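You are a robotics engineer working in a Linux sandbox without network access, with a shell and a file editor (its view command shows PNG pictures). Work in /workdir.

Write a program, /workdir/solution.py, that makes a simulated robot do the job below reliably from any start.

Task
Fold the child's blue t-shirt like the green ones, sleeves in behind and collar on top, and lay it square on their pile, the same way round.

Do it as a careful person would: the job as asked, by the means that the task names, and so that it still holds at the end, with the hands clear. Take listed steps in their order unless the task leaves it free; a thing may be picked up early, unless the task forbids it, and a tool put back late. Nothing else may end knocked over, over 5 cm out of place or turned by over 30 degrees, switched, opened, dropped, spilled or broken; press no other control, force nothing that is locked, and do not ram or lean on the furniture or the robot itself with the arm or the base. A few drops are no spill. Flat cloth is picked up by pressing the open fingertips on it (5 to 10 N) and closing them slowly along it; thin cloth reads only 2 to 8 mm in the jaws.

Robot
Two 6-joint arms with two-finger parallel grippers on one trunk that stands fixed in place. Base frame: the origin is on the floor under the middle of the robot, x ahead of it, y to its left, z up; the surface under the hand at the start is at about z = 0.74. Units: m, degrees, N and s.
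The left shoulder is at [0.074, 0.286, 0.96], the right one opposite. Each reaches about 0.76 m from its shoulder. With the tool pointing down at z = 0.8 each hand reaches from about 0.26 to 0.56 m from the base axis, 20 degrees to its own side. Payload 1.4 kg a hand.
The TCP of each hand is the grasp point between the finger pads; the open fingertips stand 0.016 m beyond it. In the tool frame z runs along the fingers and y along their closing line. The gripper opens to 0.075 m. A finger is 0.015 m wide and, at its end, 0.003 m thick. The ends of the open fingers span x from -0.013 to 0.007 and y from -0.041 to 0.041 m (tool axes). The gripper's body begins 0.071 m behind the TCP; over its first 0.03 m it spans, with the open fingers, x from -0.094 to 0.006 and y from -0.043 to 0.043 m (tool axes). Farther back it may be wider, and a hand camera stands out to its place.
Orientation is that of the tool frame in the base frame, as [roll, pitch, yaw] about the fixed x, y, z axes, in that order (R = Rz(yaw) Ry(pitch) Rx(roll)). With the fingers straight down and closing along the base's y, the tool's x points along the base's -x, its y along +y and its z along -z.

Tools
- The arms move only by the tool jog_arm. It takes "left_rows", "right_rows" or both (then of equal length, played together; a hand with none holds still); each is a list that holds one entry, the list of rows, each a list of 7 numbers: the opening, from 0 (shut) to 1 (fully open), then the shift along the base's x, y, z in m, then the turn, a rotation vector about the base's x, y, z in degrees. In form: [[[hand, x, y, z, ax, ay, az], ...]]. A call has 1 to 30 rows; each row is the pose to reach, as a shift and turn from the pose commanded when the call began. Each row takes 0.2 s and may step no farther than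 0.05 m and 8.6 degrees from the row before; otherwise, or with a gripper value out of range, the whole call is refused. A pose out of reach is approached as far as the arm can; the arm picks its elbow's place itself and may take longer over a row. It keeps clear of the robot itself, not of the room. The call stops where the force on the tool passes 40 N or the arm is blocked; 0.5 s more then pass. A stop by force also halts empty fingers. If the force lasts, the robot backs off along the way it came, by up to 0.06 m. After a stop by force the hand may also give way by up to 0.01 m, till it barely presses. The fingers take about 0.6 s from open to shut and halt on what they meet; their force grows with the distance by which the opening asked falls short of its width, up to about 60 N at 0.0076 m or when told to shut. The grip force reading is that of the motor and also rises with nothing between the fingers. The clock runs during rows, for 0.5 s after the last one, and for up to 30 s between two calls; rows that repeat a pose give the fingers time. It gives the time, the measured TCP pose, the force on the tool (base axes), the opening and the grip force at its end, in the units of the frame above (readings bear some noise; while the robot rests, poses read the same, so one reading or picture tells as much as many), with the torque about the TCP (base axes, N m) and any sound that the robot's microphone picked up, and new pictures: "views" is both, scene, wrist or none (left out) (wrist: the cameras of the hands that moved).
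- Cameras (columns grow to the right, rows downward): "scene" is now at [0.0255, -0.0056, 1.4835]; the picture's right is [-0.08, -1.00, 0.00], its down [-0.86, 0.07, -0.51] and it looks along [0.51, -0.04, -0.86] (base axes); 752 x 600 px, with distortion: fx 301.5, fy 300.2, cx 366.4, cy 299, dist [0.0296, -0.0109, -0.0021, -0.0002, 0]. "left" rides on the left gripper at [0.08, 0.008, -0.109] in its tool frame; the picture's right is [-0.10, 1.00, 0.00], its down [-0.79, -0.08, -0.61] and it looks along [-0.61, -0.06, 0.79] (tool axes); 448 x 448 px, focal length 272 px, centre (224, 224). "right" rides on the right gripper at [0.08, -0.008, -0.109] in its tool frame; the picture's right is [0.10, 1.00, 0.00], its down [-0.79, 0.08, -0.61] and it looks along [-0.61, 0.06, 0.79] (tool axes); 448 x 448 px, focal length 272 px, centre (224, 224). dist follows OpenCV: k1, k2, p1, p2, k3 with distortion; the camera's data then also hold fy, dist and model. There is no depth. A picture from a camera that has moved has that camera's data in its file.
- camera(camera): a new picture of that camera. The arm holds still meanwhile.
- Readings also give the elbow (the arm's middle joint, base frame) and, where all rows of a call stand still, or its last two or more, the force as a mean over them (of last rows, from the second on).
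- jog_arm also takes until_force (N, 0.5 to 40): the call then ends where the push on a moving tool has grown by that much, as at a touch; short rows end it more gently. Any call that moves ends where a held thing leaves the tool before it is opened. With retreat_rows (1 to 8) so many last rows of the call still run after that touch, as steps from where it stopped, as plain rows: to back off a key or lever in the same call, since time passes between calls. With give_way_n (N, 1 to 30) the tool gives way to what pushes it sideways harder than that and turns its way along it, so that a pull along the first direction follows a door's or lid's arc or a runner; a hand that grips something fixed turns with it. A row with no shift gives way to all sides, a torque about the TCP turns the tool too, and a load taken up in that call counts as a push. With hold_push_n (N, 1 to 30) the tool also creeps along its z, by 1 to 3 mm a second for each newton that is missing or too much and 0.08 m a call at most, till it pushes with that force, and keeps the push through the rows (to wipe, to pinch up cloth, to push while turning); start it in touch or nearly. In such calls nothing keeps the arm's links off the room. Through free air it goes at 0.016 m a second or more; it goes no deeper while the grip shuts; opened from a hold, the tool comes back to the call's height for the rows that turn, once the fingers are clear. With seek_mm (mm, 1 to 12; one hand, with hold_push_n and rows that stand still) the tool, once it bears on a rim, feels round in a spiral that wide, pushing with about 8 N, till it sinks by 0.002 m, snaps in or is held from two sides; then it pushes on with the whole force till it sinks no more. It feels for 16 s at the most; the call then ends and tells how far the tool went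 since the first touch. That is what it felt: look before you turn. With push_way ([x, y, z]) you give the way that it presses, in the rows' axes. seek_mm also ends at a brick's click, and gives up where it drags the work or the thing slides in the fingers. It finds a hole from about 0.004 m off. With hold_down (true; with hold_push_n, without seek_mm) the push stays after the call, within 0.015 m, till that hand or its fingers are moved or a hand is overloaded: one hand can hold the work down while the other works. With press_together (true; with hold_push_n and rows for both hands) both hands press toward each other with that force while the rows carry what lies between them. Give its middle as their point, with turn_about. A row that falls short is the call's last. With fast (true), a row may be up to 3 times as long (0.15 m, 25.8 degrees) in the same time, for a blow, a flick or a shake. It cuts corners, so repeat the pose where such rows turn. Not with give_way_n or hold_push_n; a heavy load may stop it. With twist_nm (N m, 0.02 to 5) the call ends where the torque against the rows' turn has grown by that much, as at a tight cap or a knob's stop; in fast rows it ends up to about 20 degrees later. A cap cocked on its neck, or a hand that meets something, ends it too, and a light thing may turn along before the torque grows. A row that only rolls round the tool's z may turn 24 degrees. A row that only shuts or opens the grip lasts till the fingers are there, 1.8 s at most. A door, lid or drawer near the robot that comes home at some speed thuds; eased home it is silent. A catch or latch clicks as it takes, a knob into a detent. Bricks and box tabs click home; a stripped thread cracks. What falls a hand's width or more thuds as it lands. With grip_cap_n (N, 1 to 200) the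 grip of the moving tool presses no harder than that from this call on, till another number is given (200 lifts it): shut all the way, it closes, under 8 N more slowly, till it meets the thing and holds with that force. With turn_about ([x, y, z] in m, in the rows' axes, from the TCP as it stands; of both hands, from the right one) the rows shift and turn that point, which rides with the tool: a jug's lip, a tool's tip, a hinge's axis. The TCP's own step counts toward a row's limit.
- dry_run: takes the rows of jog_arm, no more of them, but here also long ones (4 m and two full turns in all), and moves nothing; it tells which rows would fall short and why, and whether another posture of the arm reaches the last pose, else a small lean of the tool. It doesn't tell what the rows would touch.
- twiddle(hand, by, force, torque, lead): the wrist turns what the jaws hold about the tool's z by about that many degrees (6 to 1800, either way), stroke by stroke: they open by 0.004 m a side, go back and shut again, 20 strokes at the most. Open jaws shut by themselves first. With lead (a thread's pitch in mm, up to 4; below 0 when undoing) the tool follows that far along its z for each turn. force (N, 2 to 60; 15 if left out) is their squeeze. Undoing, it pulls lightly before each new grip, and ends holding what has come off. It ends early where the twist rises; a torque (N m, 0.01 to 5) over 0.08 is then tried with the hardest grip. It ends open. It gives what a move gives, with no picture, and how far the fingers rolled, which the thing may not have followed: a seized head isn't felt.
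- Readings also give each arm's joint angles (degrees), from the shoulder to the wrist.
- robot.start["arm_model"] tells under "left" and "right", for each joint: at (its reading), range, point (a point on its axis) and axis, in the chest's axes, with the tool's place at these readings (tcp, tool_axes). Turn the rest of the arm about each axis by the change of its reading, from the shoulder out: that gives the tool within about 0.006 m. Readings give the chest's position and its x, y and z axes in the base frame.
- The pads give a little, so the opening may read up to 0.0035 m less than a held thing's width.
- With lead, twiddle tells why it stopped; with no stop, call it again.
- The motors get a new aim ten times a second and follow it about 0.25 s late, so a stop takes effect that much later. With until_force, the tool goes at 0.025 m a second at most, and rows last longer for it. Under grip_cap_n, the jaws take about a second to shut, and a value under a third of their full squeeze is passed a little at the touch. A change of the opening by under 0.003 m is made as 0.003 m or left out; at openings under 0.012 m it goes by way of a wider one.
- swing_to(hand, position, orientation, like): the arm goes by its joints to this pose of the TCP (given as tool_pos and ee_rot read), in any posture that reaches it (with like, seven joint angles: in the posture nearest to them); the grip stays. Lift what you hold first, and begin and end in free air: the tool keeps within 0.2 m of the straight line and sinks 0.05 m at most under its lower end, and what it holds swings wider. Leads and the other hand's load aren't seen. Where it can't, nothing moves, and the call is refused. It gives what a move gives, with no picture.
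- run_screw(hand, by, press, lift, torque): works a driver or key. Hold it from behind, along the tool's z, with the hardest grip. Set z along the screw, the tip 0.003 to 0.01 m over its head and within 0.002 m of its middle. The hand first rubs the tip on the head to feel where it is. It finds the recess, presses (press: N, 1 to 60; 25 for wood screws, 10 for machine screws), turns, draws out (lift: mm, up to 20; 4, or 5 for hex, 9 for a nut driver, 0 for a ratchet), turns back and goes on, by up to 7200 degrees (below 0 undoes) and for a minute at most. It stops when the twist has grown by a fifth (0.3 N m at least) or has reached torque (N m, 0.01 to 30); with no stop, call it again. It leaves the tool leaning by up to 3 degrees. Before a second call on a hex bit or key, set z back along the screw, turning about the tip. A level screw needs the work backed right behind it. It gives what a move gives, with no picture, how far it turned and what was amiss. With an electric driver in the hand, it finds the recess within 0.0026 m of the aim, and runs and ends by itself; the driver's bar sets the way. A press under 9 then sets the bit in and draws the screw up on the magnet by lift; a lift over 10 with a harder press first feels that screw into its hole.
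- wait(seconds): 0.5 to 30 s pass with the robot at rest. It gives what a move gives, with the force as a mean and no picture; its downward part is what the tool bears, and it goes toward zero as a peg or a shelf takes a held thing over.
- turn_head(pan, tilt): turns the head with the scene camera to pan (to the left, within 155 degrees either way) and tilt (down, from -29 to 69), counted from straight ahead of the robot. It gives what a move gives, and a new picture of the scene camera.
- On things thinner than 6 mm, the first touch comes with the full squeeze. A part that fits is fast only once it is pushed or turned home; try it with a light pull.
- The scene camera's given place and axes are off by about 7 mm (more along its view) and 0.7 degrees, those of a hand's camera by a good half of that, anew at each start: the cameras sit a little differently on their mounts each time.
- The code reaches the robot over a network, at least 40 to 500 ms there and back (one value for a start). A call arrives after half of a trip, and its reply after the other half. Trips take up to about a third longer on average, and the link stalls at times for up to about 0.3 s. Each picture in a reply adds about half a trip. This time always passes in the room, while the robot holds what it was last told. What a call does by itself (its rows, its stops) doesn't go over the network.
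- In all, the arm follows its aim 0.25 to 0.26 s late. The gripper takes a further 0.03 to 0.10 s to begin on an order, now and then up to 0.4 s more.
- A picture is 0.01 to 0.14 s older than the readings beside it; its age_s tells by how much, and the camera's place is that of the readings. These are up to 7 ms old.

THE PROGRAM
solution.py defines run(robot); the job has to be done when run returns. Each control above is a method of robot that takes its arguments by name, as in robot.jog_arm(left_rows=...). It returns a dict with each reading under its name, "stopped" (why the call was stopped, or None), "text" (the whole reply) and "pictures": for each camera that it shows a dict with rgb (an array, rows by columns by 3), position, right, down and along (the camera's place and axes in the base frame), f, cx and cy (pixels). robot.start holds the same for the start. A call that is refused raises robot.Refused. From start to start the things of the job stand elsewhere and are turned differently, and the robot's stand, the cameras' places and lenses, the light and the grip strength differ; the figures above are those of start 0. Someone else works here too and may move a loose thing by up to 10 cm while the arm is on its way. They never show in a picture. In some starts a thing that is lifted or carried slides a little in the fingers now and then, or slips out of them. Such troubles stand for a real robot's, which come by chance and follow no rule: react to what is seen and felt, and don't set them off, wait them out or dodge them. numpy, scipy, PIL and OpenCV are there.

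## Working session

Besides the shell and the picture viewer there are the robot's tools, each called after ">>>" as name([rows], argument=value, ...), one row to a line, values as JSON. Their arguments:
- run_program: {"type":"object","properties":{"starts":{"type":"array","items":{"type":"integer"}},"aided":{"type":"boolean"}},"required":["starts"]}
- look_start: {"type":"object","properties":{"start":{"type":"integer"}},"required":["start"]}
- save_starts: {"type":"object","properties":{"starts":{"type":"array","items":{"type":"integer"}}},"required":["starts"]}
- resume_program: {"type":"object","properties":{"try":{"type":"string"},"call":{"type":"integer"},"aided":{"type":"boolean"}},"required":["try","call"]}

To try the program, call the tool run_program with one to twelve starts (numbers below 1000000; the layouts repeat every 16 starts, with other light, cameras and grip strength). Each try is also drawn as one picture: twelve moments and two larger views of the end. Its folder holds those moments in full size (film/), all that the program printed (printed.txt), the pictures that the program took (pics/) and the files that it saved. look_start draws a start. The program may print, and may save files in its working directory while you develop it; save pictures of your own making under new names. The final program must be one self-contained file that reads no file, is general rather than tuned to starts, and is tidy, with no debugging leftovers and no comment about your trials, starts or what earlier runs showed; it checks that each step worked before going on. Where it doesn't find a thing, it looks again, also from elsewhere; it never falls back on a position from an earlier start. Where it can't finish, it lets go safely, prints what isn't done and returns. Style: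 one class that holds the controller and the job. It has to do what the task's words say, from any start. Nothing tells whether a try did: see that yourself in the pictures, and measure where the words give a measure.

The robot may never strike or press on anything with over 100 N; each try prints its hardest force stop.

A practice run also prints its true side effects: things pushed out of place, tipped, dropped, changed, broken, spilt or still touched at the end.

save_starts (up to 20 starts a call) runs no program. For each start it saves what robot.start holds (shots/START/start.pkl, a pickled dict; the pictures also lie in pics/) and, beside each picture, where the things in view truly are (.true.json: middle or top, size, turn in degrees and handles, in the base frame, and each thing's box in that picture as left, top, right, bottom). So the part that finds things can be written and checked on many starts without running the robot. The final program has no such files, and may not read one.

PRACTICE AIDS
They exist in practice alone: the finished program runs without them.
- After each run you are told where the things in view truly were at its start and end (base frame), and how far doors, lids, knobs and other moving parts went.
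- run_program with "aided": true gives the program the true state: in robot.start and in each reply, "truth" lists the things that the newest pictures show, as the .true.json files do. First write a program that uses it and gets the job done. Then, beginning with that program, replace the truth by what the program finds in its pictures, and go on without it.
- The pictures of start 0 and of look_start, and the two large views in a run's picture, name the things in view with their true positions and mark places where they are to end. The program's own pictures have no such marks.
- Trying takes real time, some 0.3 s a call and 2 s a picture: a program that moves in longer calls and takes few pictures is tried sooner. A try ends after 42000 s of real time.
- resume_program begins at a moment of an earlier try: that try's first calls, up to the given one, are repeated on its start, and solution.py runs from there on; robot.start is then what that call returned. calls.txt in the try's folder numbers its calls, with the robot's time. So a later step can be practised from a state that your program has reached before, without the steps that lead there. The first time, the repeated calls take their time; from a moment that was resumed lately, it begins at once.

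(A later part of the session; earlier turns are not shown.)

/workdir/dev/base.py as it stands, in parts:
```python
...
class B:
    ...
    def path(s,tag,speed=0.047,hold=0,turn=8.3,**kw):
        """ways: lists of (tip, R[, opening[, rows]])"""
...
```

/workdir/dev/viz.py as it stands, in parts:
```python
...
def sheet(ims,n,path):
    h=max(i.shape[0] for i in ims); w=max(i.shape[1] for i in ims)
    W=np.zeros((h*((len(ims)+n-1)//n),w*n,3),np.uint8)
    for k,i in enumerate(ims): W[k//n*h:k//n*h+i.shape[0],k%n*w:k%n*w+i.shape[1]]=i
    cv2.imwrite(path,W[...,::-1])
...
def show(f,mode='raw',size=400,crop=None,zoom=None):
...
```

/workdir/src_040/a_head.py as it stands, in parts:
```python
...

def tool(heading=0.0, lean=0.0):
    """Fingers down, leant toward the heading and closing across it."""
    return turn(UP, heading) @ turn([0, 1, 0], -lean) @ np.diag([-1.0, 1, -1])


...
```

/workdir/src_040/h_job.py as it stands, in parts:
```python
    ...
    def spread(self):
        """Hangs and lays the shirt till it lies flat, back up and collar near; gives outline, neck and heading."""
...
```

View /workdir/tmp/r.png

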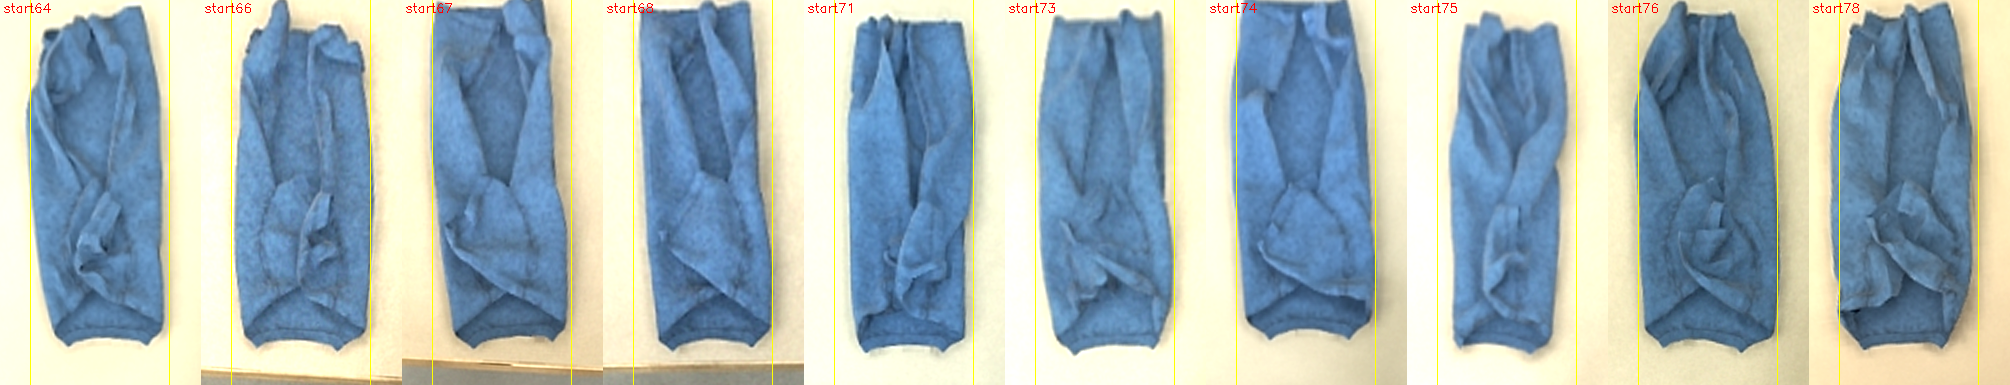

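```bash
cd /workdir && for s in 73 78 74 64; do echo == $s; grep -n "fold_collar" runs/040_start$s/log.txt | cut -c1-200; grep -A2 "^CAL" runs/040_start$s/log.txt | cut -c1-250 | head -2; grep ^RES runs/040_start$s/log.txt; done; python - <<'E'
import sys,glob; sys.path.insert(0,'/workdir/dev'); import viz
ims=[]
for tag in('fold_collar','work'):
  for s in (73,78,74,64,68,75):
    F=sorted(glob.glob(f'/workdir/runs/040_start{s}/p*{tag}.pkl')); ims.append(viz.show(F[-1],'raw',330,crop=(286,180,170)) if tag=='fold_collar' else viz.show(F[-1],'top',330,zoom=0.3))
viz.sheet(ims,6,'/workdir/tmp/r.png')
E
```

```text
== 73
99:pinch<fold_collar t=220.9 w=1936 |l [0.303 0.128 0.859] e[0 1 1] F[0 2 3] w41.0 |r [ 0.297 -0.093  0.859] e[ 2 -1  1] F[-5 -2  0] w41.3
100:pinch<fold_collar t=222.8 w=1949 |l [0.317 0.071 0.762] e[0 1 2] F[0 0 1] w41.0 |r [ 0.309 -0.03   0.761] e[1 0 1] F[-4 -2  2] w41.3
101:pinch<fold_collar t=225.7 w=2016 |l [0.32  0.065 0.747] e[ 10 -11  10] F[ 1 -1  4] w2.7 |r [ 0.309 -0.027  0.744] e[ 8 10  8] F[1 1 1] w1.8
102:fold_collar<g t=227.7 w=2060 |l [0.424 0.068 0.89 ] e[ 1 -2  0] F[ 6 -3  0] w2.7 |r [ 0.419 -0.033  0.889] e[-2  0 -1] F[-3 -1  0] w1.8
104:fold_collar<g t=230.7 w=2132 |l [0.723 0.056 0.778] e[-2 -2  3] F[10 -4 -3] w2.6 |r [ 0.72  -0.045  0.773] e[-4  0 -2] F[-13  -4   2] w1.8
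105:let_go<fold_collar t=237.8 w=2226 |l [0.201 0.549 0.981] e[ 1 -1  1] F[-3 -3 -3] w22.6 |r [ 0.199 -0.549  0.98 ] e[-1  1  0] F[-1  4 -3] w22.7
CAL [ -5.456  24.833   5.459 -10.201  -0.922  -9.373] {'left': ([-0.456,  0.254, -0.577, -0.107,  1.126,  0.809]), 'right': ([-0.132,  5.904, -9.133, 11.428, -0.764,  1.185])}
   pic22 truth [[0.472, -0.027, 0.741], [0.432, 0.027, 0.741], [0.407, 0.06, 0.745], [0.527, -0.089, 0.741], [0.442, 0.092, 0.741]] 0.24 0.813 [([0.462, -0.37], 4.0), ([0.462, -0.365], 1.0)]
RES left [1.  0.4 0.3 0.5 1.4 9.  0.9 1.  0.9 1.1]
RES right [ 0.8  0.3  0.1  0.3  0.6  5.8  0.8  1.1 21.5  0.5]
== 78
100:pinch<fold_collar t=229.9 w=1958 |l [0.319 0.173 0.857] e[-2  1 -1] F[-4  1 -1] w41.0 |r [ 0.294 -0.056  0.858] e[0 0 0] F[-3 -2  0] w41.3
101:pinch<fold_collar t=231.7 w=1967 |l [0.339 0.118 0.762] e[ 1 -2  2] F[0 2 1] w41.0 |r [0.31  0.011 0.762] e[3 0 2] F[0 0 3] w41.3
102:pinch<fold_collar t=234.7 w=2044 |l [0.341 0.115 0.747] e[ 11 -10   9] F[5 0 3] w4.3 |r [0.315 0.019 0.75 ] e[14 15 14] F[0 1 5] w2.7
103:fold_collar<g t=236.5 w=2088 |l [0.434 0.113 0.89 ] e[-2 -4  0] F[-8  3 -1] w4.3 |r [0.428 0.003 0.892] e[-1  3  2] F[-8 -4 -1] w2.4
105:fold_collar<g t=239.7 w=2166 |l [0.691 0.074 0.776] e[-2 -4  1] F[-16   3   3] w4.3 |r [ 0.685 -0.038  0.778] e[-1  2  3] F[-7 -2  2] w2.4
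106:let_go<fold_collar t=246.4 w=2248 |l [0.198 0.549 0.978] e[-2 -1 -2] F[ 0 -2 -1] w22.4 |r [ 0.199 -0.549  0.979] e[-1  1 -1] F[-2  4 -4] w22.4
CAL [ -8.064  -2.853   4.828  -5.581   5.642 -14.564] {'left': ([-0.727, -0.408,  0.659, -1.403,  1.321, -2.833]), 'right': ([-0.866,  0.596, -0.843,  1.975, -1.502,  6.035])}
   pic22 truth [[0.458, -0.014, 0.741], [0.434, 0.049, 0.741], [0.419, 0.088, 0.745], [0.494, -0.088, 0.741], [0.461, 0.109, 0.741]] 0.24 0.813 [([0.424, -0.464], 13.0), ([0.423, -0.455], 10.0)]
RES left [0.1 0.4 0.6 0.7 0.3 1.1 1.2 0.9 1.2 1.6]
RES right [ 1.5  0.9  0.3  2.   1.8 11.6  0.9  1.5  1.9  1. ]
== 74
99:pinch<fold_collar t=267.8 w=2103 |l [0.313 0.116 0.859] e[0 3 1] F[-1 -1 -1] w41.8 |r [ 0.317 -0.136  0.858] e[ 0 -2  0] F[-5 -1  0] w41.8
100:pinch<fold_collar t=269.7 w=2111 |l [0.33  0.055 0.763] e[1 1 3] F[-4  2  1] w41.8 |r [ 0.335 -0.077  0.761] e[2 0 1] F[-1 -1  1] w41.8
101:pinch<fold_collar t=273.2 w=2194 |l [0.336 0.046 0.75 ] e[ 14 -13  14] F[ 2 -1  5] w2.0 |r [ 0.339 -0.071  0.748] e[13 13 11] F[ 0 -1  4] w3.2
102:fold_collar<g t=275.2 w=2244 |l [0.431 0.065 0.892] e[-2 -2  2] F[-7  2  0] w2.0 |r [ 0.447 -0.066  0.89 ] e[0 2 0] F[-8 -2 -2] w3.2
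104:fold_collar<g t=278.8 w=2320 |l [0.715 0.088 0.777] e[ 0 -1  2] F[-15   3   2] w2.0 |r [ 0.728 -0.041  0.778] e[-2  4  3] F[12  2 -3] w3.2
105:let_go<fold_collar t=285.9 w=2403 |l [0.197 0.55  0.981] e[-3  0  1] F[-3 -6 -3] w22.9 |r [ 0.199 -0.548  0.981] e[-1  2  1] F[-1  4 -3] w22.0
CAL [-21.116  -7.202  18.025   1.702   1.308   7.532] {'left': ([ 0.836,  0.488, -0.461,  2.139,  0.061, -2.515]), 'right': ([ 0.465, -0.185,  0.301, -0.423, -0.87 , -0.105])}
   pic22 truth [[0.43, -0.157, 0.741], [0.395, -0.1, 0.741], [0.373, -0.065, 0.745], [0.48, -0.224, 0.741], [0.41, -0.036, 0.741]] 0.24 0.813 [([0.451, -0.463], 5.0), ([0.451, -0.457], 3.0)]
RES left [2.  0.3 0.3 1.6 2.1 7.9 0.9 0.7 1.2 1. ]
RES right [0.6 0.6 0.3 0.5 1.4 9.8 0.4 0.5 0.5 0.8]
== 64
100:pinch<fold_collar t=253.1 w=2117 |l [0.312 0.132 0.855] e[-1 -1 -3] F[-3  2  0] w41.4 |r [ 0.313 -0.1    0.857] e[ 0 -1 -1] F[-4 -1  0] w41.1
101:pinch<fold_collar t=254.8 w=2121 |l [0.331 0.075 0.763] e[3 0 3] F[0 0 2] w41.4 |r [ 0.331 -0.037  0.762] e[3 1 2] F[-2 -1  2] w41.1
102:pinch<fold_collar t=258.1 w=2182 |l [0.332 0.071 0.747] e[ 11 -10  10] F[ 3 -1  2] w2.6 |r [ 0.333 -0.031  0.748] e[12 14 12] F[0 0 3] w4.1
103:fold_collar<g t=260.1 w=2230 |l [0.437 0.072 0.891] e[-2 -2  1] F[-9  2 -2] w2.6 |r [ 0.435 -0.041  0.892] e[-1  2  2] F[-6 -2 -2] w4.1
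105:fold_collar<g t=263.5 w=2316 |l [0.727 0.065 0.776] e[-5 -3  1] F[-12   2   2] w2.2 |r [ 0.727 -0.045  0.777] e[-2  3  2] F[-15  -5   4] w4.1
106:let_go<fold_collar t=274.9 w=2495 |l [0.199 0.55  0.976] e[-1  0 -4] F[-2 -4 -3] w22.6 |r [ 0.203 -0.55   0.98 ] e[3 0 0] F[0 2 0] w22.9
CAL [-7.992  8.404  5.25   2.195  0.214 -3.862] {'left': ([ 0.462,  0.112, -0.19 ,  0.023, -0.806, -1.069]), 'right': ([-0.996,  0.175,  0.145,  1.671,  0.547,  8.464])}
   pic22 truth [[0.478, -0.031, 0.741], [0.449, 0.029, 0.741], [0.431, 0.067, 0.745], [0.52, -0.102, 0.741], [0.471, 0.092, 0.741]] 0.24 0.813 [([0.497, -0.509], 14.0), ([0.496, -0.5], 12.0)]
RES left [1.4 0.7 0.1 0.3 1.6 7.  0.8 0.4 0.5 1.6]
RES right [0.7 0.3 0.2 0.4 1.  2.1 0.2 0.6 0.5 1.2]
```

View /workdir/tmp/r.png

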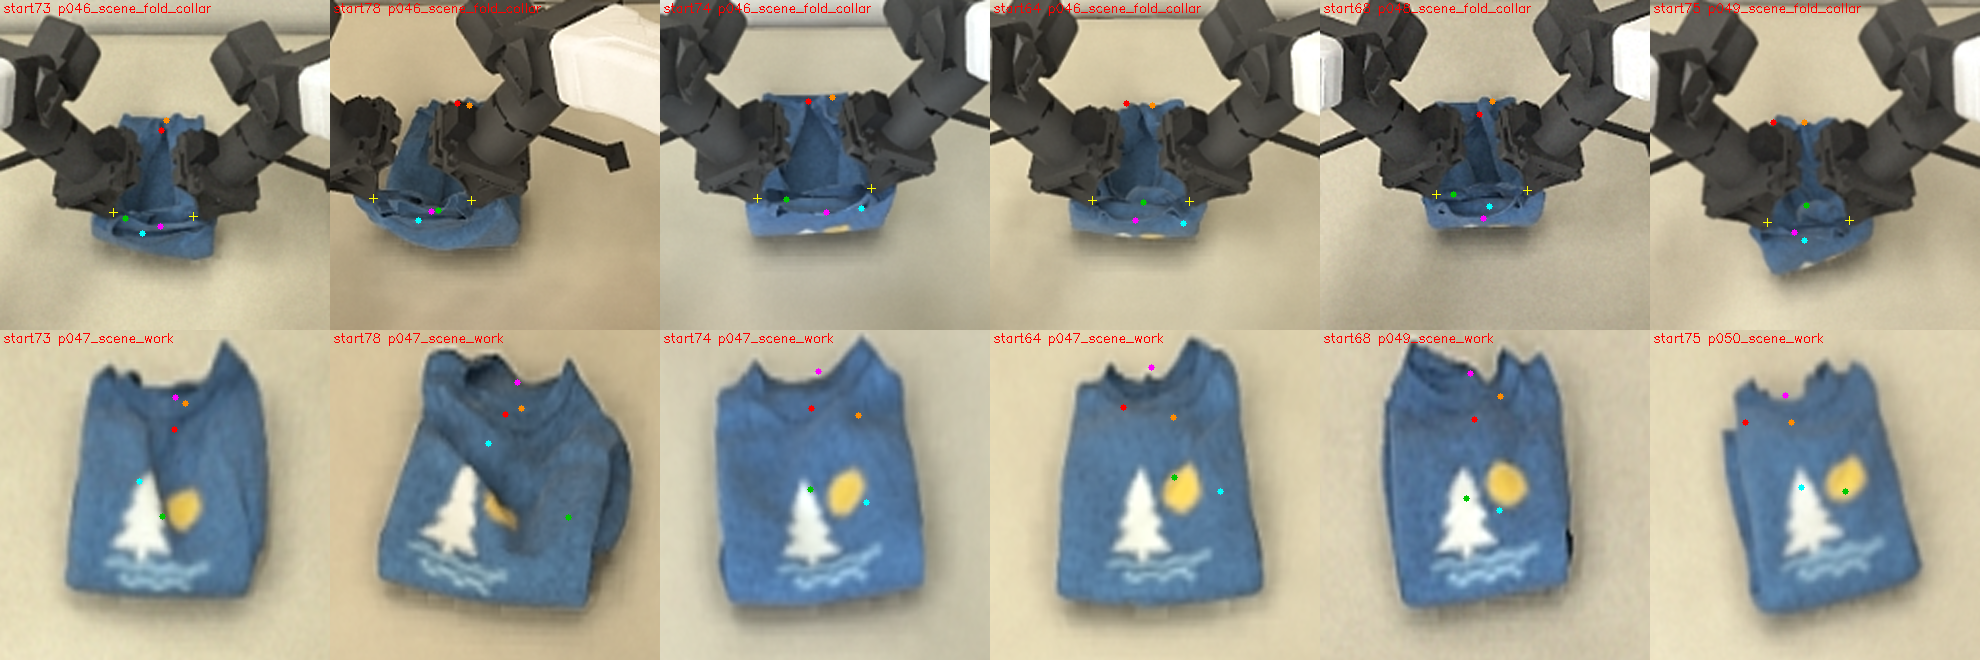

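```bash
cd /workdir && ls -lt --time-style=+%d-%H:%M dev/*.py | awk '{print $6,$7}' | tr '\n' ' '; echo; ls runs | sed 's/_start/:/' | awk -F: '{a[$1]=a[$1]" "$2} END{for(k in a) print k":"a[k]}' | sort | tr '\n' ';'; echo; grep -n -A14 "def fold_over" src_036/f_fold.py | grep -i "arc\|rise\|share\|angle"; grep -l "packet\|pile" dev/[efg]*.py; which gcc g++ cc clang
```

```text
03-07:50 dev/strip.py 03-07:48 dev/w1.py 03-07:47 dev/len.py 03-07:47 dev/ov.py 03-07:47 dev/end.py 03-06:38 dev/devtools.py 03-06:38 dev/u5.py 03-06:36 dev/chk6.py 03-06:34 dev/tab.py 03-06:30 dev/flat2.py 03-06:30 dev/pr3.py 03-06:30 dev/pr2.py 03-06:29 dev/pr.py 03-06:29 dev/cal9.py 03-06:29 dev/cal8.py 03-06:28 dev/cal7.py 03-06:25 dev/chk4.py 03-06:25 dev/v4.py 03-06:25 dev/ed.py 03-06:24 dev/cal6.py 03-06:23 dev/cal5.py 03-06:19 dev/v3.py 03-06:18 dev/cal4.py 03-06:17 dev/cal3.py 03-06:15 dev/cal2.py 03-06:15 dev/cal1.py 03-06:10 dev/v2.py 03-06:09 dev/off.py 03-06:09 dev/contact.py 03-05:32 dev/v1.py 03-05:28 dev/flat.py 03-04:13 dev/chk5.py 03-04:13 dev/u4.py 03-04:11 dev/pf.py 03-04:11 dev/lib.py 03-04:10 dev/fl.py 03-04:04 dev/tr.py 03-04:01 dev/viz.py 03-04:01 dev/lanes.py 03-03:03 dev/u3.py 03-03:02 dev/mock.py 03-03:02 dev/u2.py 03-01:39 dev/chk3.py 03-01:29 dev/t2.py 03-01:29 dev/u1.py 03-01:25 dev/t1.py 03-00:38 dev/fit1.py 03-00:38 dev/states.py 03-00:29 dev/g3.py 03-00:29 dev/g0.py 03-00:23 dev/g2.py 03-00:16 dev/g1.py 03-00:06 dev/f8.py 02-22:47 dev/f7.py 02-22:47 dev/f6.py 02-22:43 dev/f5.py 02-22:38 dev/f4.py 02-22:27 dev/f3.py 02-22:18 dev/f2.py 02-22:12 dev/f1.py 02-22:12 dev/chk2.py 02-22:11 dev/mk2.py 02-22:03 dev/e16.py 02-21:52 dev/e15.py 02-21:47 dev/e14.py 02-21:42 dev/base.py 02-21:38 dev/e13.py 02-21:26 dev/e12.py 02-21:25 dev/chk.py 02-21:21 dev/sh.py 02-21:21 dev/e11.py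 02-21:17 dev/e10.py 02-21:10 dev/e9.py 02-19:10 dev/e8.py 02-19:10 dev/mk.py 02-19:01 dev/e7.py 02-17:38 dev/e6.py 02-13:52 dev/e5.py 02-13:47 dev/e4.py 02-13:15 dev/e3.py 02-13:10 dev/e2.py 02-12:47 dev/e1.py 02-12:46 dev/kin.py 
003: 9;004: 1 12 13 2 3 5;005: 0 10 13 14 3 9;006: 0 13 14 6 7 9;007: 0 10 11 12 14 2 3 4 6 7 8 9;008: 0 9;009: 7;010: 7;011: 7;012: 7;013: 7;014: 7;015: 7;016: 7;017: 7;018: 7;019: 7;020: 7;021: 7;022: 7;023: 7;024: 7;025: 7;026: 7;027: 7;028: 7;029: 7;030: 7;031: 7;032: 7;033: 16 18 19 20 22 23 24 25 26 27 28 29;034: 32 34 35 38 39 40 41 43 44 45 46 47;035: 48 50 51 52 54 55 56 57 58 59 60 61;036: 57;037: 51 54 57 58 59 60;038: 57 60;039: 48 49 50 51 52 53 54 55 57 58 59 60;040: 64 65 66 67 68 69 71 73 74 75 76 78;041: 9;
dev/e1.py
dev/f2.py
dev/f3.py
dev/f4.py
dev/f5.py
dev/f6.py
dev/f7.py
dev/f8.py
dev/g0.py
dev/g1.py
dev/g2.py
dev/g3.pygrep: src_036/f_fold.py: No such file or directory
which: no gcc in (/usr/local/sbin:/usr/local/bin:/usr/sbin:/usr/bin:/sbin:/bin)
which: no g++ in (/usr/local/sbin:/usr/local/bin:/usr/sbin:/usr/bin:/sbin:/bin)
which: no cc in (/usr/local/sbin:/usr/local/bin:/usr/sbin:/usr/bin:/sbin:/bin)
which: no clang in (/usr/local/sbin:/usr/local/bin:/usr/sbin:/usr/bin:/sbin:/bin)
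```

```bash
cd /workdir && ls -d src*; for f in f3 f4 f5 f6 f7 f8 g1; do echo "## $f"; head -c 900 dev/$f.py; echo; done; for d in src_033 src_035; do grep -h -A18 "def fold_over" $d/*.py | grep -i "arc\|rise\|share\|angle"; done
```

```text
src
src_033
src_034
src_035
src_039
src_040
## f3
def pile(j):
    t=max((t for t in j.robot.truth if 'green' in t['name']),key=lambda t:t['centre'][2]); print('PILE',[(t['centre'],t['yaw']) for t in j.robot.truth if 'green' in t['name']])
    return np.array(t['centre'][:2]),t['yaw']+90
def shove(j,h,c,a,d):
    U=unit(a+90); e=U*np.sign(U@d); p=c-e*0.0945-e*0.008
    R=lambda t:j.leant(h,t,tool(bearing(e)+180,-20))
    t0=at(p-e*0.025,0.75); t1=at(p,0.75); t2=at(p+d,0.75); t3=at(p+d-e*0.03,0.755)
    w={h:j.way_to(h,t0,R(t0),1.0)+[(t0,R(t0))]}; check(j,w); j.move(w)
    w={h:[(t1,R(t1)),(t2,R(t2)),(t2,R(t2)),(t3,R(t3))]}; check(j,w); j.move(w,0.02); j.rest(h)
def run(robot):
    j=begin(robot,ShirtFolder)
    cam=snap(j,'packet'); c0,a=pile(j)
    shove(j,'right',c0,a,np.array([0,0.15]))
    cam=snap(j,'pushed'); c,a=pile(j)
    O=j.outline(cam,0.76); (cx,cy),(w1,w2),th=cv2.minAreaRect(O.astype(np.float32)); hd=wrap(th,90); V=unit(hd)
## f4
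def pile(j,cam):
    p=j.find_pile(cam); print('PILE',p); return p.centre+unit(p.heading)*0.008,p.heading
def shove(j,h,c,a,d):
    U=unit(a+90); e=U*np.sign(U@d); p=c-e*0.0945-e*0.008
    R=lambda t:j.leant(h,t,tool(bearing(e)+180,-20))
    t0=at(p-e*0.025,0.75); t1=at(p,0.75); t2=at(p+d,0.75); t3=at(p+d-e*0.03,0.755)
    w={h:j.way_to(h,t0,R(t0),1.0)+[(t0,R(t0))]}; check(j,w); j.move(w)
    w={h:[(t1,R(t1)),(t2,R(t2)),(t2,R(t2)),(t3,R(t3))]}; check(j,w); j.move(w,0.02); j.rest(h)
def run(robot):
    j=begin(robot,ShirtFolder)
    cam=snap(j,'pushed'); c,a=pile(j,cam)
    O=j.outline(cam,0.76); (cx,cy),(w1,w2),th=cv2.minAreaRect(O.astype(np.float32)); hd=wrap(th,90); V=unit(hd); U=unit(hd+90); print(cx,cy,w1,w2,hd)
    P={}
    for h in HANDS:
        sd=SIDE[h]; k=O[np.argmax(O@(V+U*sd))]; P[h]=j.grip_pose(h,k-U*sd*0.018-V*0.008,hd-89*sd)
        P[h]=(P[h][0],j.leant(h,P[h][0],tool(hd
## f5
def run(robot):
    j=begin(robot,ShirtFolder)
    cam=snap(j,'pushed'); pl=j.find_pile(cam); a=pl.heading; A=unit(a); c=pl.centre+A*0.008
    O=j.outline(cam,0.755); m,hd,l,w=j.rectangle(O); hd=wrap(hd,90); V=unit(hd); U=unit(hd+90); m,l,w=j.extent(O,hd); print(m,hd,l,w)
    P={}
    for h in HANDS:
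        sd=SIDE[h]; Q=np.c_[(O-m)@U*sd,(O-m)@V]; u=0.075; v=Q[abs(Q[:,0]-u)<0.004][:,1].min()
        t=at(m+U*sd*u+V*(v+0.010),TABLE); P[h]=(t,j.leant(h,t,tool(hd-90*sd,28),4,hd-90*sd)); print(h,t,j.joints(h,*P[h])[0])
    print('clear',j.clearance(P))
    if not j.pinch(P,0.7): print('NO GRIP')
    for h in HANDS: snap(j,'pinched',h)
    gap=abs((P['left'][0]-P['right'][0])[:2]@U)+0.004; m=(P['left'][0]+P['right'][0])[:2]/2
    def way(pts): return {h:[(t,j.leant(h,t,tool(b-90*SIDE[h],28))) for p,z,b in pts for t in [at(p+unit(b+90)*SIDE[h]*gap/2,z)]] for h in HANDS}
    near=c-A*0.1145; T
## f6
class J(ShirtFolder):
    @staticmethod
    def arc(p,q,top,z0,z1,n):
        for k in range(1,n+1):
            a=np.pi*k/n; f=(1-np.cos(a))/2; yield f,at(p+(q-p)*f,z0+(z1-z0)*f+top*np.sin(a))
    def edgefold(j,h,p,q,hd,top,end,sweep):
        V=unit(hd); pose=next(g for k in range(12) if (g:=j.grip_pose(h,p-V*0.004*k,hd)))
        q=q+pose[0][:2]-p
        if not j.pinch({h:pose}): print('NO GRIP')
        w={h:[(t,j.leant(h,t,tool(hd),4)) for f,t in j.arc(pose[0][:2],q,top,TABLE+0.01,end,6)]}
        j.move(w,0.035); j.let_go({h:(q-p)/norm(q-p)*sweep})
    def sides(j):
        cam=snap(j,'flat'); O=j.outline(cam); n,V,U,L=frame(O); hd=bearing(V); print(n,V,L)
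        half=0.083
        for h in HANDS:
            sd=SIDE[h]; O=j.outline(cam); Q=np.c_[(O-n)@U*sd,(O-n)@V]; W=lambda u,v:n+U*sd*u+V*v
            F=Q[Q[:,1]<0.22]; S=F[np.argmax(F@[1,-0.35])]; print('sleeve',S)
          
## f7
class J(ShirtFolder):
    @staticmethod
    def arc(p,q,top,z0,z1,n):
        for k in range(1,n+1):
            a=np.pi*k/n; f=(1-np.cos(a))/2; yield f,at(p+(q-p)*f,z0+(z1-z0)*f+top*np.sin(a))
    def edgefold(j,h,p,q,hd,top,end,sweep):
        V=unit(hd); pose=next(g for k in range(12) if (g:=j.grip_pose(h,p-V*0.004*k,hd)))
        q=q+pose[0][:2]-p
        if not j.pinch({h:pose}): print('NO GRIP')
        w={h:[(t,j.leant(h,t,tool(hd),4)) for f,t in j.arc(pose[0][:2],q,top,TABLE+0.01,end,6)]}
        j.move(w,0.035); j.let_go({h:(q-p)/norm(q-p)*sweep})
    def sides(j):
        cam=snap(j,'flat'); O=j.outline(cam); n,V,U,L=frame(O); hd=bearing(V); print(n,V,L)
        half=0.083
        for h in HANDS:
            sd=SIDE[h]; O=j.outline(cam); Q=np.c_[(O-n)@U*sd,(O-n)@V]; W=lambda u,v:n+U*sd*u+V*v
            F=Q[Q[:,1]<0.22]; S=F[np.argmax(F@[1,-0.35])]; print('sleeve',S)
          
## f8
def run(robot):
    j=begin(robot,ShirtFolder)
    cam=snap(j,'pushed'); pl=j.find_pile(cam); a=pl.heading; A=unit(a); c=pl.centre+A*0.008
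    O=j.outline(cam,0.748); m,hd,l,w=j.rectangle(O); hd=-4; V=unit(hd); U=unit(hd+90); m,l,w=j.extent(O,hd); print(m,hd,l,w)
    P={}; F=lambda h,b,tau:turn(at(unit(b-90),0),tau)@tool(b-90*SIDE[h],25)
    for h in HANDS:
        sd=SIDE[h]; Q=np.c_[(O-m)@U*sd,(O-m)@V]; u=0.072; v=Q[abs(Q[:,0]-u)<0.004][:,1].min()
        t=at(m+U*sd*u+V*(v+0.022),TABLE); P[h]=(t,j.leant(h,t,F(h,hd,18))); print(h,t,j.joints(h,*P[h])[0],P[h][1][:,1])
    print('clear',j.clearance(P))
    if not j.pinch(P,1.0,2.0): print('NO GRIP')
    for h in HANDS: snap(j,'pinched',h)
    gap=abs((P['left'][0]-P['right'][0])[:2]@U)+0.004; m=(P['left'][0]+P['right'][0])[:2]/2
    def way(pts): return {h:[(t,j.leant(h,t,F(h,b,0))) for p,z,b in pts for t in [at(p+unit(b+90)*SIDE[h]*gap/2
## g1
def arc(p,q,top,z0,z1,n):
    for k in range(1,n+1):
        a=np.pi*k/n; f=(1-np.cos(a))/2; yield f,at(p+(q-p)*f,z0+(z1-z0)*f+top*np.sin(a))
def run(robot):
    j=begin(robot,ShirtFolder)
    cam=snap(j,'strip'); O=j.outline(cam,0.748); m,hd,L,w=j.rectangle(O); V=unit(hd); U=unit(hd+90); n=m+V*((O-m)@V).min(); print(n,hd,L,w)
    P={}
    for h in HANDS:
        sd=SIDE[h]; c=O[np.argmax(O@(-0.45*V+U*sd))]; t=at(c-U*sd*0.010+V*0.006,TABLE); P[h]=(t,j.leant(h,t,tool(hd-125*sd,25),4,hd-125*sd)); print(h,c,t,j.joints(h,*P[h])[0],(t[:2]-n)@V)
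    print('clear',j.clearance(P))
    if not j.pinch(P,0.55,4): print('NO GRIP')
    for h in HANDS: snap(j,'pinched',h)
    gap=abs((P['left'][0]-P['right'][0])[:2]@U)+0.004; ways={}
    for h in HANDS:
        sd=SIDE[h]; p=P[h][0][:2]; W=lambda v,z:at(n+V*v+U*sd*gap/2,TABLE+z)
        pts=[(W(0.03,0.04),110),(W(0.03,0.10),95),(W(0.10,0.16),90),(W(0.
        angles, rise = np.linspace(0, np.pi, 7)[1:], 0.27 * norm(q - p)
                arc = [at(start + (q - p) * share, TABLE + 0.01 + rise * (height + 0.11 * share))
                       for share, height in zip((1 - np.cos(angles)) / 2, np.sin(angles))]
                way = {hand: [(point, self.leant(hand, point, level)) for point in arc]}
```

```bash
cd /workdir && for s in 64 66 67 68 71 74 75 76 78; do echo == $s; awk '/^LIES_SQUARE/{p=1} p' runs/040_start$s/log.txt | grep "^SIGHT\|^PUSH\|^SLIDE\|^push" | sed 's/Place(centre=//g; s/heading=//g; s/ w=[0-9]*//; s/ w75.*//' | cut -c1-120 | awk '!/^push/ || /0\.7[3-6][0-9 ]\]/'; done
```

```text
== 64
SIGHT_PILE  ([ 0.41 , -0.021]), 14.268)
push_pile<g t=329.9 |r [ 0.475 -0.407  0.751] e[-2  6 -1] F[-3  1  0]
PUSH_PILE [([ 0.496, -0.512]), 15.252)] ([ 0.496, -0.512]), 15.055)
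SIGHT_PILE  ([ 0.552, -0.505]), 17.940)
PUSH_PILE [([ 0.496, -0.512]), 15.252)] ([ 0.496, -0.512]), 15.790)
SIGHT_PILE  ([ 0.518, -0.508]), 19.032)
== 66
SIGHT_PILE  ([ 0.419, -0.022]), 6.429)
push_pile<g t=367.8 |r [ 0.479 -0.39   0.753] e[1 4 1] F[-6  0  3]
PUSH_PILE [([ 0.498, -0.492]), 8.763)] ([ 0.498, -0.492]), 8.296)
SIGHT_PILE  ([ 0.495, -0.508]), 9.301)
== 67
SIGHT_PILE  ([ 0.44 , -0.054]), 13.633)
PUSH_PILE [([ 0.541, -0.326]), -8.346)] ([ 0.541, -0.326]), -3.950)
SIGHT_PILE  ([ 0.47 , -0.324]), -14.264)
PUSH_PILE [([ 0.541, -0.326]), -8.346)] ([ 0.519, -0.338]), -26.031)
SIGHT_PILE  ([ 0.524, -0.343]), -24.511)
== 68
SIGHT_PILE  ([ 0.423, -0.02 ]), 12.311)
PUSH_PILE [([ 0.5  , -0.295]), -3.192)] ([ 0.5  , -0.295]), -0.092)
SIGHT_PILE  ([ 0.475, -0.292]), 1.533)
== 71
SIGHT_PILE  ([ 0.375, -0.056]), 11.411)
PUSH_PILE [([ 0.485, -0.357]), 1.862)] ([ 0.485, -0.357]), 3.772)
SIGHT_PILE  ([ 0.436, -0.359]), 5.168)
PUSH_PILE [([ 0.485, -0.357]), 1.862)] ([ 0.484, -0.351]), 18.271)
SIGHT_PILE  ([ 0.436, -0.359]), 4.965)
PUSH_PILE [([ 0.485, -0.357]), 1.862)] ([ 0.48 , -0.353]), 15.143)
SIGHT_PILE  ([ 0.48 , -0.349]), 15.846)
== 74
SIGHT_PILE  ([ 0.408, -0.022]), 11.462)
push_pile<g t=344.7 |r [ 0.452 -0.362  0.75 ] e[-1  3 -2] F[ 5  2 -3] w74.8
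PUSH_PILE [([ 0.459, -0.466]), 5.401)] ([ 0.459, -0.466]), 6.613)
SIGHT_PILE  ([ 0.482, -0.473]), 8.259)
== 75
SIGHT_PILE  ([ 0.398, -0.077]), 17.052)
push_pile<g t=342.4 |r [ 0.429 -0.368  0.75 ] e[-1  4 -2] F[ 2  0 -1] w74.5
PUSH_PILE [([ 0.418, -0.473]), 0.934)] ([ 0.418, -0.473]), 4.157)
SIGHT_PILE  ([ 0.45 , -0.476]), 6.380)
PUSH_PILE [([ 0.418, -0.473]), 0.934)] ([ 0.418, -0.474]), 2.023)
SIGHT_PILE  ([ 0.43 , -0.477]), 7.207)
== 76
SIGHT_PILE  ([ 0.408, -0.025]), 8.940)
push_pile<g t=310.4 |r [ 0.553 -0.334  0.755] e[2 4 3] F[-13   1   2]
PUSH_PILE [([ 0.542, -0.442]), -26.828)] ([ 0.542, -0.442]), -19.674)
SIGHT_PILE  ([ 0.398, -0.294]), -62.011)
PUSH_PILE [([ 0.542, -0.442]), -26.828)] ([ 0.542, -0.442]), -33.865)
SIGHT_PILE  ([ 0.543, -0.448]), -41.200)
== 78
SIGHT_PILE  ([0.379, 0.073]), -9.658)
push_pile<g t=325.3 |r [ 0.382 -0.282  0.751] e[ 0  4 -1] F[ 2  2 -1]
PUSH_PILE [([ 0.423, -0.475]), 11.132)] ([ 0.423, -0.475]), 6.974)
SIGHT_PILE  ([ 0.399, -0.49 ]), 9.697)
PUSH_PILE [([ 0.423, -0.475]), 11.132)] ([ 0.424, -0.477]), 10.845)
SIGHT_PILE  ([ 0.441, -0.477]), 15.952)
```

```bash
cd /workdir && grep -v "show_hand\|^   pic\|^rest" runs/040_start69/log.txt | sed 's/Place(centre=//g; s/heading=//g; s/ w=[0-9]*//' | cut -c1-170 | awk '!/dry/ || n++<4' | head -70
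```

```text
CAL [-2.349 -1.252 -1.081 -2.367  2.457  2.279] {'left': ([ 0.046,  0.379, -0.681,  0.606,  0.675, -0.02 ]), 'right': ([ 0.081,  0.1  , -0.236, -0.085, -0.398,  0.921])}
SIGHT_PILE  ([ 0.677, -0.054]), 73.923)
TABLE (45.0, 0.241) [0.314 0.27 ] -21.060000000000002
RES left [ 1.1  0.5  0.2  0.3  1.7 11.2  0.5  0.4  0.5  0.7]
RES right [0.5 0.2 0.2 0.3 1.3 7.3 0.5 0.2 0.6 0.6]
SIGHT_PILE  ([ 0.678, -0.054]), 74.116)
slide_pile<g t=78.5 |l [ 0.679 -0.055  0.806] e[ 1 -1  4] F[ 2 -2  1] w74.9
slide_pile<g t=84.7 |l [0.685 0.4   0.781] e[ 6  2 11] F[-13  -4   4] w74.9
SLIDE_PILE [([0.576, 0.587]), -21.060)] ([0.679, 0.398]), 53.209)
SIGHT_PILE  ([0.658, 0.251]), 69.368)
slide_pile<g t=93.5 |l [0.66  0.25  0.805] e[ 2 -1  3] F[-15   6   1] w74.9
slide_pile<g t=100.5 |l [0.589 0.603 0.79 ] e[15  2 20] F[4 4 1] w74.9
slide_pile<g t=102.3 |l [0.552 0.593 0.787] e[ 9  0 17] F[-6 -4  1] w74.9
SLIDE_PILE [([0.553, 0.596]), -21.060)] ([0.553, 0.596]), -21.06)
SIGHT_PILE  ([0.561, 0.598]), 32.119)
slide_pile<g t=110.3 |l [0.56  0.598 0.804] e[-1  0  2] F[-13  -6  -1] w74.9
slide_pile<g t=113.7 |l [0.52  0.612 0.783] e[14 -2 13] F[-2 -3  2] w74.9
SLIDE_PILE [([0.515, 0.611]), -21.060)] ([0.515, 0.611]), -21.060)
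SIGHT_PILE  ([0.546, 0.619]), 26.541)
   plan [0.573 0.335] [0.375 0.167] True [3, 2] [0.072, 0.092]
pinch<hang t=124.8 |l [0.52  0.355 0.86 ] e[ 1 -2  2] F[4 0 2] w37.8 |r [0.36  0.085 0.86 ] e[-1 -3  2] F[-7 -5 -1] w38.0
pinch<hang t=126.5 |l [0.563 0.329 0.762] e[ 0 -2  2] F[-11   0   2] w37.8 |r [0.384 0.175 0.765] e[2 0 5] F[-2 -1  2] w38.0
pinch<hang t=129.7 |l [0.554 0.33  0.744] e[ 5  0 14] F[4 0 4] w0.0 |r [0.386 0.18  0.752] e[12 17 24] F[ 0 -1  4] w3.8
put_down<hang t=131.0 |l [0.553 0.33  0.745] e[4 0 4] F[ 3 -1  1] w38.0
let_go<put_down t=142.0 |r [ 0.221 -0.486  0.97 ] e[-1 -1  0] F[ 0  0 -3] w37.8
let_go<put_down t=143.2 |r [ 0.2   -0.549  0.979] e[ 0  1 -1] F[ 2 -2  2] w37.8
TURN_OVER  None
SIGHT_PILE  ([0.545, 0.618]), 26.736)
slide_pile<g t=147.0 |l [0.543 0.618 0.803] e[-2 -1  1] F[-1  0  2] w75.0
slide_pile<g t=150.4 |l [0.521 0.615 0.783] e[18  4 13] F[ 0 -2  4] w75.0
SLIDE_PILE [([0.511, 0.612]), -21.060)] ([0.511, 0.612]), -21.060)
SIGHT_PILE  ([0.516, 0.616]), -12.073)
   plan [0.523 0.342] [0.373 0.169] True [3, 2] [0.033, 0.088]
pinch<hang t=160.8 |l [0.484 0.359 0.861] e[-1  1  3] F[-10  -1  -2] w38.0 |r [0.359 0.087 0.859] e[ 0 -2  1] F[-4 -4  0] w37.8
pinch<hang t=162.5 |l [0.524 0.33  0.764] e[ 1 -1  4] F[-5  1  1] w38.0 |r [0.381 0.176 0.765] e[0 0 5] F[1 0 2] w37.8
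pinch<hang t=165.7 |l [0.518 0.33  0.747] e[ 8  0 15] F[ 2 -1  3] w4.4 |r [0.385 0.179 0.753] e[12 16 24] F[3 2 3] w5.3
hang<turn_over t=170.8 |l [0.391 0.254 1.189] e[-4 -1 -1] F[-4  2 -8] w4.0 |r [0.393 0.045 1.187] e[-1  0 -3] F[-4 -3 -8] w4.7
tighten<hang t=171.7 |l [0.392 0.265 1.191] e[-2 -3  1] F[-1  1 -2] w4.0 |r [0.392 0.033 1.191] e[-3  1  1] F[-3 -2 -4] w4.7
tighten<hang t=172.6 |l [0.391 0.283 1.189] e[-3 -2 -1] F[ 4 -1  5] w4.0 |r [0.393 0.016 1.187] e[-2  1 -3] F[5 5 7] w4.7
tighten<hang t=173.5 |l [0.391 0.301 1.188] e[-3 -2 -2] F[-4  0 -7] w4.0 |r [ 0.393 -0.     1.187] e[-2  2 -3] F[-3 -2 -5] w4.7
tighten<hang t=174.4 |l [0.392 0.317 1.187] e[-2 -3 -3] F[ 2 -3  2] w4.0 |r [ 0.391 -0.016  1.191] e[-3  4  1] F[1 2 1] w4.9
lay_away<turn_over t=180.6 |l [0.747 0.279 0.76 ] e[1 2 2] F[-15   1   4] w3.6 |r [ 0.63  -0.019  0.766] e[1 6 8] F[5 2 0] w4.7
let_go<lay_away t=191.0 |l [0.199 0.548 0.982] e[-1 -2  2] F[2 1 1] w16.7 |r [ 0.201 -0.554  0.98 ] e[ 1 -4  0] F[-4  4 -4] w16.7
TURN_OVER  None
SIGHT_PILE  ([0.516, 0.616]), -12.018)
   plan [0.778 0.31 ] [0.375 0.18 ] False [3, 2] [0.021, 0.004]
   plan [0.375 0.18 ] [0.778 0.31 ] False [2, 3] [0.004, 0.021]
   plan [0.778 0.31 ] [0.443 0.119] False [3, 2] [0.021, 0.093]
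   plan [0.443 0.119] [0.778 0.31 ] False [2, 3] [0.093, 0.021]
   plan [0.8   0.267] [0.375 0.18 ] False [3, 2] [0.055, 0.004]
   plan [0.375 0.18 ] [0.8   0.267] False [2, 3] [0.004, 0.055]
   plan [0.8   0.267] [0.443 0.119] False [3, 2] [0.055, 0.093]
   plan [0.443 0.119] [0.8   0.267] False [2, 3] [0.093, 0.055]
   plan [0.636 0.362] [0.375 0.18 ] True [4, 2] [0.057, 0.004]
pinch<hang t=199.7 |l [0.638 0.35  0.763] e[ 1 -1  3] F[0 0 1] w37.6 |r [0.387 0.182 0.763] e[1 2 3] F[1 2 1] w37.8
pinch<hang t=203.0 |l [0.638 0.349 0.748] e[16  0 20] F[-2 -1  3] w2.7 |r [0.391 0.184 0.75 ] e[13 16 22] F[6 7 1] w3.4
hang<turn_over t=208.0 |l [0.395 0.298 1.187] e[ 1 -4 -3] F[-4 -1 -8] w2.7 |r [0.392 0.006 1.188] e[-3  8 -2] F[-2  0 -4] w3.2
tighten<hang t=208.9 |l [0.396 0.303 1.187] e[  1 -11  -3] F[ 1 -2  2] w2.7 |r [ 0.392 -0.001  1.193] e[-3 14  3] F[ -5  -2 -10] w3.4
lay_away<turn_over t=215.1 |l [0.739 0.256 0.762] e[-1 -5  4] F[13 -1 -3] w2.5 |r [ 0.635 -0.003  0.76 ] e[-1  6  2] F[-2  0  0] w3.2
let_go<lay_away t=220.9 |l [0.202 0.552 0.98 ] e[2 2 0] F[-2 -6 -4] w16.5 |r [ 0.201 -0.552  0.98 ] e[ 1 -2  0] F[-2  4 -4] w16.1
TURN_OVER  None
SIGHT_PILE  ([0.516, 0.616]), -12.181)
   plan [0.366 0.323] [0.399 0.1  ] True [0, 1] [0.033, 0.022]
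pinch<hang t=229.7 |l [0.336 0.38  0.889] e[ 0  0 -1] F[4 0 2] w37.4 |r [ 0.354 -0.07   0.889] e[ 0 -1 -1] F[-2 -3 -2] w37.2
pinch<hang t=232.3 |l [0.377 0.317 0.762] e[1 0 2] F[-1  0  1] w37.4 |r [0.403 0.112 0.763] e[0 2 3] F[-2 -5  2] w37.2
pinch<hang t=235.6 |l [0.381 0.318 0.744] e[15  1  8] F[ 4 -1  1] w4.0 |r [0.404 0.112 0.745] e[11 13 16] F[-1 -1  3] w4.0
hang<turn_over t=241.2 |l [0.395 0.253 1.188] e[ 1 -2 -2] F[-2  0 -5] w3.4 |r [0.392 0.049 1.19 ] e[-2  3  0] F[2 4 3] w3.8
tighten<hang t=242.2 |l [0.394 0.258 1.187] e[ 0 -9 -3] F[-3 -4 -5] w3.6 |r [0.391 0.04  1.191] e[-3  8  1] F[5 8 7] w3.8
lay_away<turn_over t=248.3 |l [0.724 0.222 0.76 ] e[-1 -1  2] F[-10   2   2] w3.4 |r [0.649 0.035 0.764] e[-2  5  6] F[-5 -2  2] w3.6
let_go<lay_away t=254.3 |l [0.201 0.549 0.98 ] e[ 1 -1  0] F[-3 -5 -4] w16.3 |r [ 0.198 -0.548  0.979] e[-2  2 -1] F[-3  5 -4] w16.7
```

```bash
cd /workdir && grep -v "show_hand\|^   pic\|^rest\|plan.*False" runs/040_start69/log.txt | sed 's/Place(centre=//g; s/heading=//g; s/ w=[0-9]*//' | cut -c1-150 | awk '!/dry/ || n++<4' | tail -n +62 | grep -v "^pinch.*0\.[78][68]\|^tighten\|^let_go\|^hang"; python - <<'E'
import sys,glob; sys.path.insert(0,'/workdir/dev'); import viz
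ims=[viz.show(f,'top',280,crop=(-0.2,0.55)) for f in sorted(glob.glob(f'/workdir/runs/040_start69/p*spread.pkl'))]
ims+=[viz.show(f,'top',280,crop=(-0.65,0.1)) for f in sorted(glob.glob(f'/workdir/runs/040_start65/p*spread.pkl'))]
viz.sheet(ims,7,'/workdir/tmp/r.png')
E
```

```text
TURN_OVER  None
SIGHT_PILE  ([0.516, 0.615]), -12.181)
   plan [0.764 0.223] [0.33  0.094] True [0, 2] [0.053, 0.032]
pinch<hang t=266.3 |l [0.719 0.243 0.754] e[19 -3 28] F[-2 -1  3] w6.3 |r [0.342 0.105 0.746] e[11 14 15] F[ 0 -1  4] w3.8
lay_away<turn_over t=278.3 |l [0.76  0.315 0.762] e[-1 -1  4] F[-9  0  3] w3.6 |r [ 0.611 -0.06   0.761] e[-3  4  3] F[-14  -6   1] w3.6
TURN_OVER  None
SIGHT_PILE  ([0.516, 0.616]), -12.377)
   plan [0.585 0.382] [ 0.641 -0.043] True [3, 2] [0.016, 0.048]
pinch<hang t=295.7 |l [0.587 0.369 0.746] e[13  0 16] F[1 0 3] w2.3 |r [ 0.638 -0.03   0.751] e[16  9 24] F[-8 -5  4] w4.4
lay_away<turn_over t=307.2 |l [0.758 0.317 0.759] e[-2  1  1] F[-16   0   3] w2.3 |r [ 0.614 -0.061  0.762] e[-1  3  4] F[6 3 1] w4.2
TURN_OVER  None
SIGHT_PILE  ([0.517, 0.616]), -12.099)
   plan [0.469 0.389] [0.364 0.105] True [0, 1] [0.006, 0.009]
pinch<hang t=321.9 |l [0.418 0.414 0.891] e[0 0 1] F[-6 -1 -1] w37.2 |r [ 0.337 -0.021  0.891] e[ 0 -1  1] F[-2 -2  0] w37.0
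pinch<hang t=327.2 |l [0.468 0.375 0.742] e[ 7 -3  9] F[5 1 1] w2.3 |r [0.375 0.115 0.746] e[11 14 16] F[0 1 2] w3.2
lay_away<turn_over t=340.1 |l [0.735 0.25  0.762] e[-1 -3  4] F[11 -2 -1] w2.3 |r [0.641 0.004 0.765] e[2 5 7] F[-3 -1  0] w3.0
TURN_OVER  laid
SIGHT_PILE  ([0.516, 0.616]), -12.151)
slide_pile<g t=351.3 |l [0.517 0.614 0.804] e[ 0 -1  2] F[-14  -4   2] w75.0
slide_pile<g t=358.3 |l [0.316 0.506 0.778] e[-5 13  8] F[1 4 4] w74.9
slide_pile<g t=364.2 |l [0.639 0.023 0.79 ] e[ 9  4 20] F[-10   7   4] w74.9
SLIDE_PILE [([ 0.677, -0.054]), 73.923)] ([0.63 , 0.019]), 68.439)
SIGHT_PILE  ([0.66, 0.02]), 70.392)
slide_pile<g t=374.2 |r [0.658 0.018 0.803] e[-3 -2  1] F[-5 -3  2] w75.0
slide_pile<g t=377.2 |r [ 0.69  -0.058  0.787] e[ 7  5 17] F[-5 -2  2] w75.0
SLIDE_PILE [([ 0.677, -0.054]), 73.923)] ([ 0.677, -0.054]), 73.923)
SIGHT_PILE  ([0.659, 0.02 ]), 70.699)
slide_pile<g t=387.1 |r [0.657 0.017 0.804] e[-2 -2  2] F[-1  0  0] w75.0
slide_pile<g t=390.1 |r [ 0.69  -0.058  0.787] e[ 7  4 17] F[-14  -5   4] w75.0
SLIDE_PILE [([ 0.677, -0.054]), 73.923)] ([ 0.677, -0.054]), 73.923)
SIGHT_PILE  ([ 0.675, -0.022]), 76.882)
slide_pile<g t=399.9 |r [ 0.676 -0.022  0.803] e[0 0 1] F[-4 -2  0] w75.0
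slide_pile<g t=402.4 |r [ 0.692 -0.057  0.788] e[ 9  5 18] F[2 1 1] w75.0
SLIDE_PILE [([ 0.677, -0.054]), 73.923)] ([ 0.677, -0.054]), 73.923)
SIGHT_PILE  ([ 0.675, -0.022]), 77.089)
slide_pile<g t=412.2 |l [ 0.674 -0.023  0.806] e[ 0 -1  4] F[ 6 -3  1] w75.0
slide_pile<g t=414.6 |l [ 0.691 -0.069  0.797] e[11 -6 27] F[-14   9   6] w75.0
SLIDE_PILE [([ 0.677, -0.054]), 73.923)] ([ 0.677, -0.054]), 73.923)
SIGHT_PILE  ([ 0.676, -0.023]), 77.326)
slide_pile<g t=424.9 |r [ 0.676 -0.024  0.804] e[ 0 -1  2] F[-15  -6   2] w75.0
slide_pile<g t=427.3 |r [ 0.692 -0.058  0.788] e[ 8  3 18] F[-9 -4  2] w75.0
SLIDE_PILE [([ 0.677, -0.054]), 73.923)] ([ 0.677, -0.054]), 73.923)
SIGHT_PILE  ([ 0.675, -0.024]), 78.042)
slide_pile<g t=437.4 |r [ 0.673 -0.025  0.804] e[-2 -1  2] F[-3 -1  0] w75.0
slide_pile<g t=439.8 |r [ 0.691 -0.057  0.787] e[ 8  5 17] F[-14  -4   3] w75.0
SLIDE_PILE [([ 0.677, -0.054]), 73.923)] ([ 0.677, -0.054]), 73.923)
SIGHT_PILE  ([ 0.676, -0.023]), 77.693)
slide_pile<g t=449.7 |r [ 0.679 -0.025  0.806] e[ 3 -2  4] F[9 3 0] w75.0
slide_pile<g t=452.1 |r [ 0.692 -0.057  0.788] e[ 8  4 18] F[-6 -2  2] w75.0
SLIDE_PILE [([ 0.677, -0.054]), 73.923)] ([ 0.677, -0.054]), 73.923)
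SIGHT_PILE  ([ 0.675, -0.024]), 78.237)
RETURN_PILE  False
Not done: the shirt is not folded, and not on the pile
Not done: the pile is not back in its place
END ([ 0.675, -0.024]), 78.237) ([ 0.677, -0.054]), 73.923)
```

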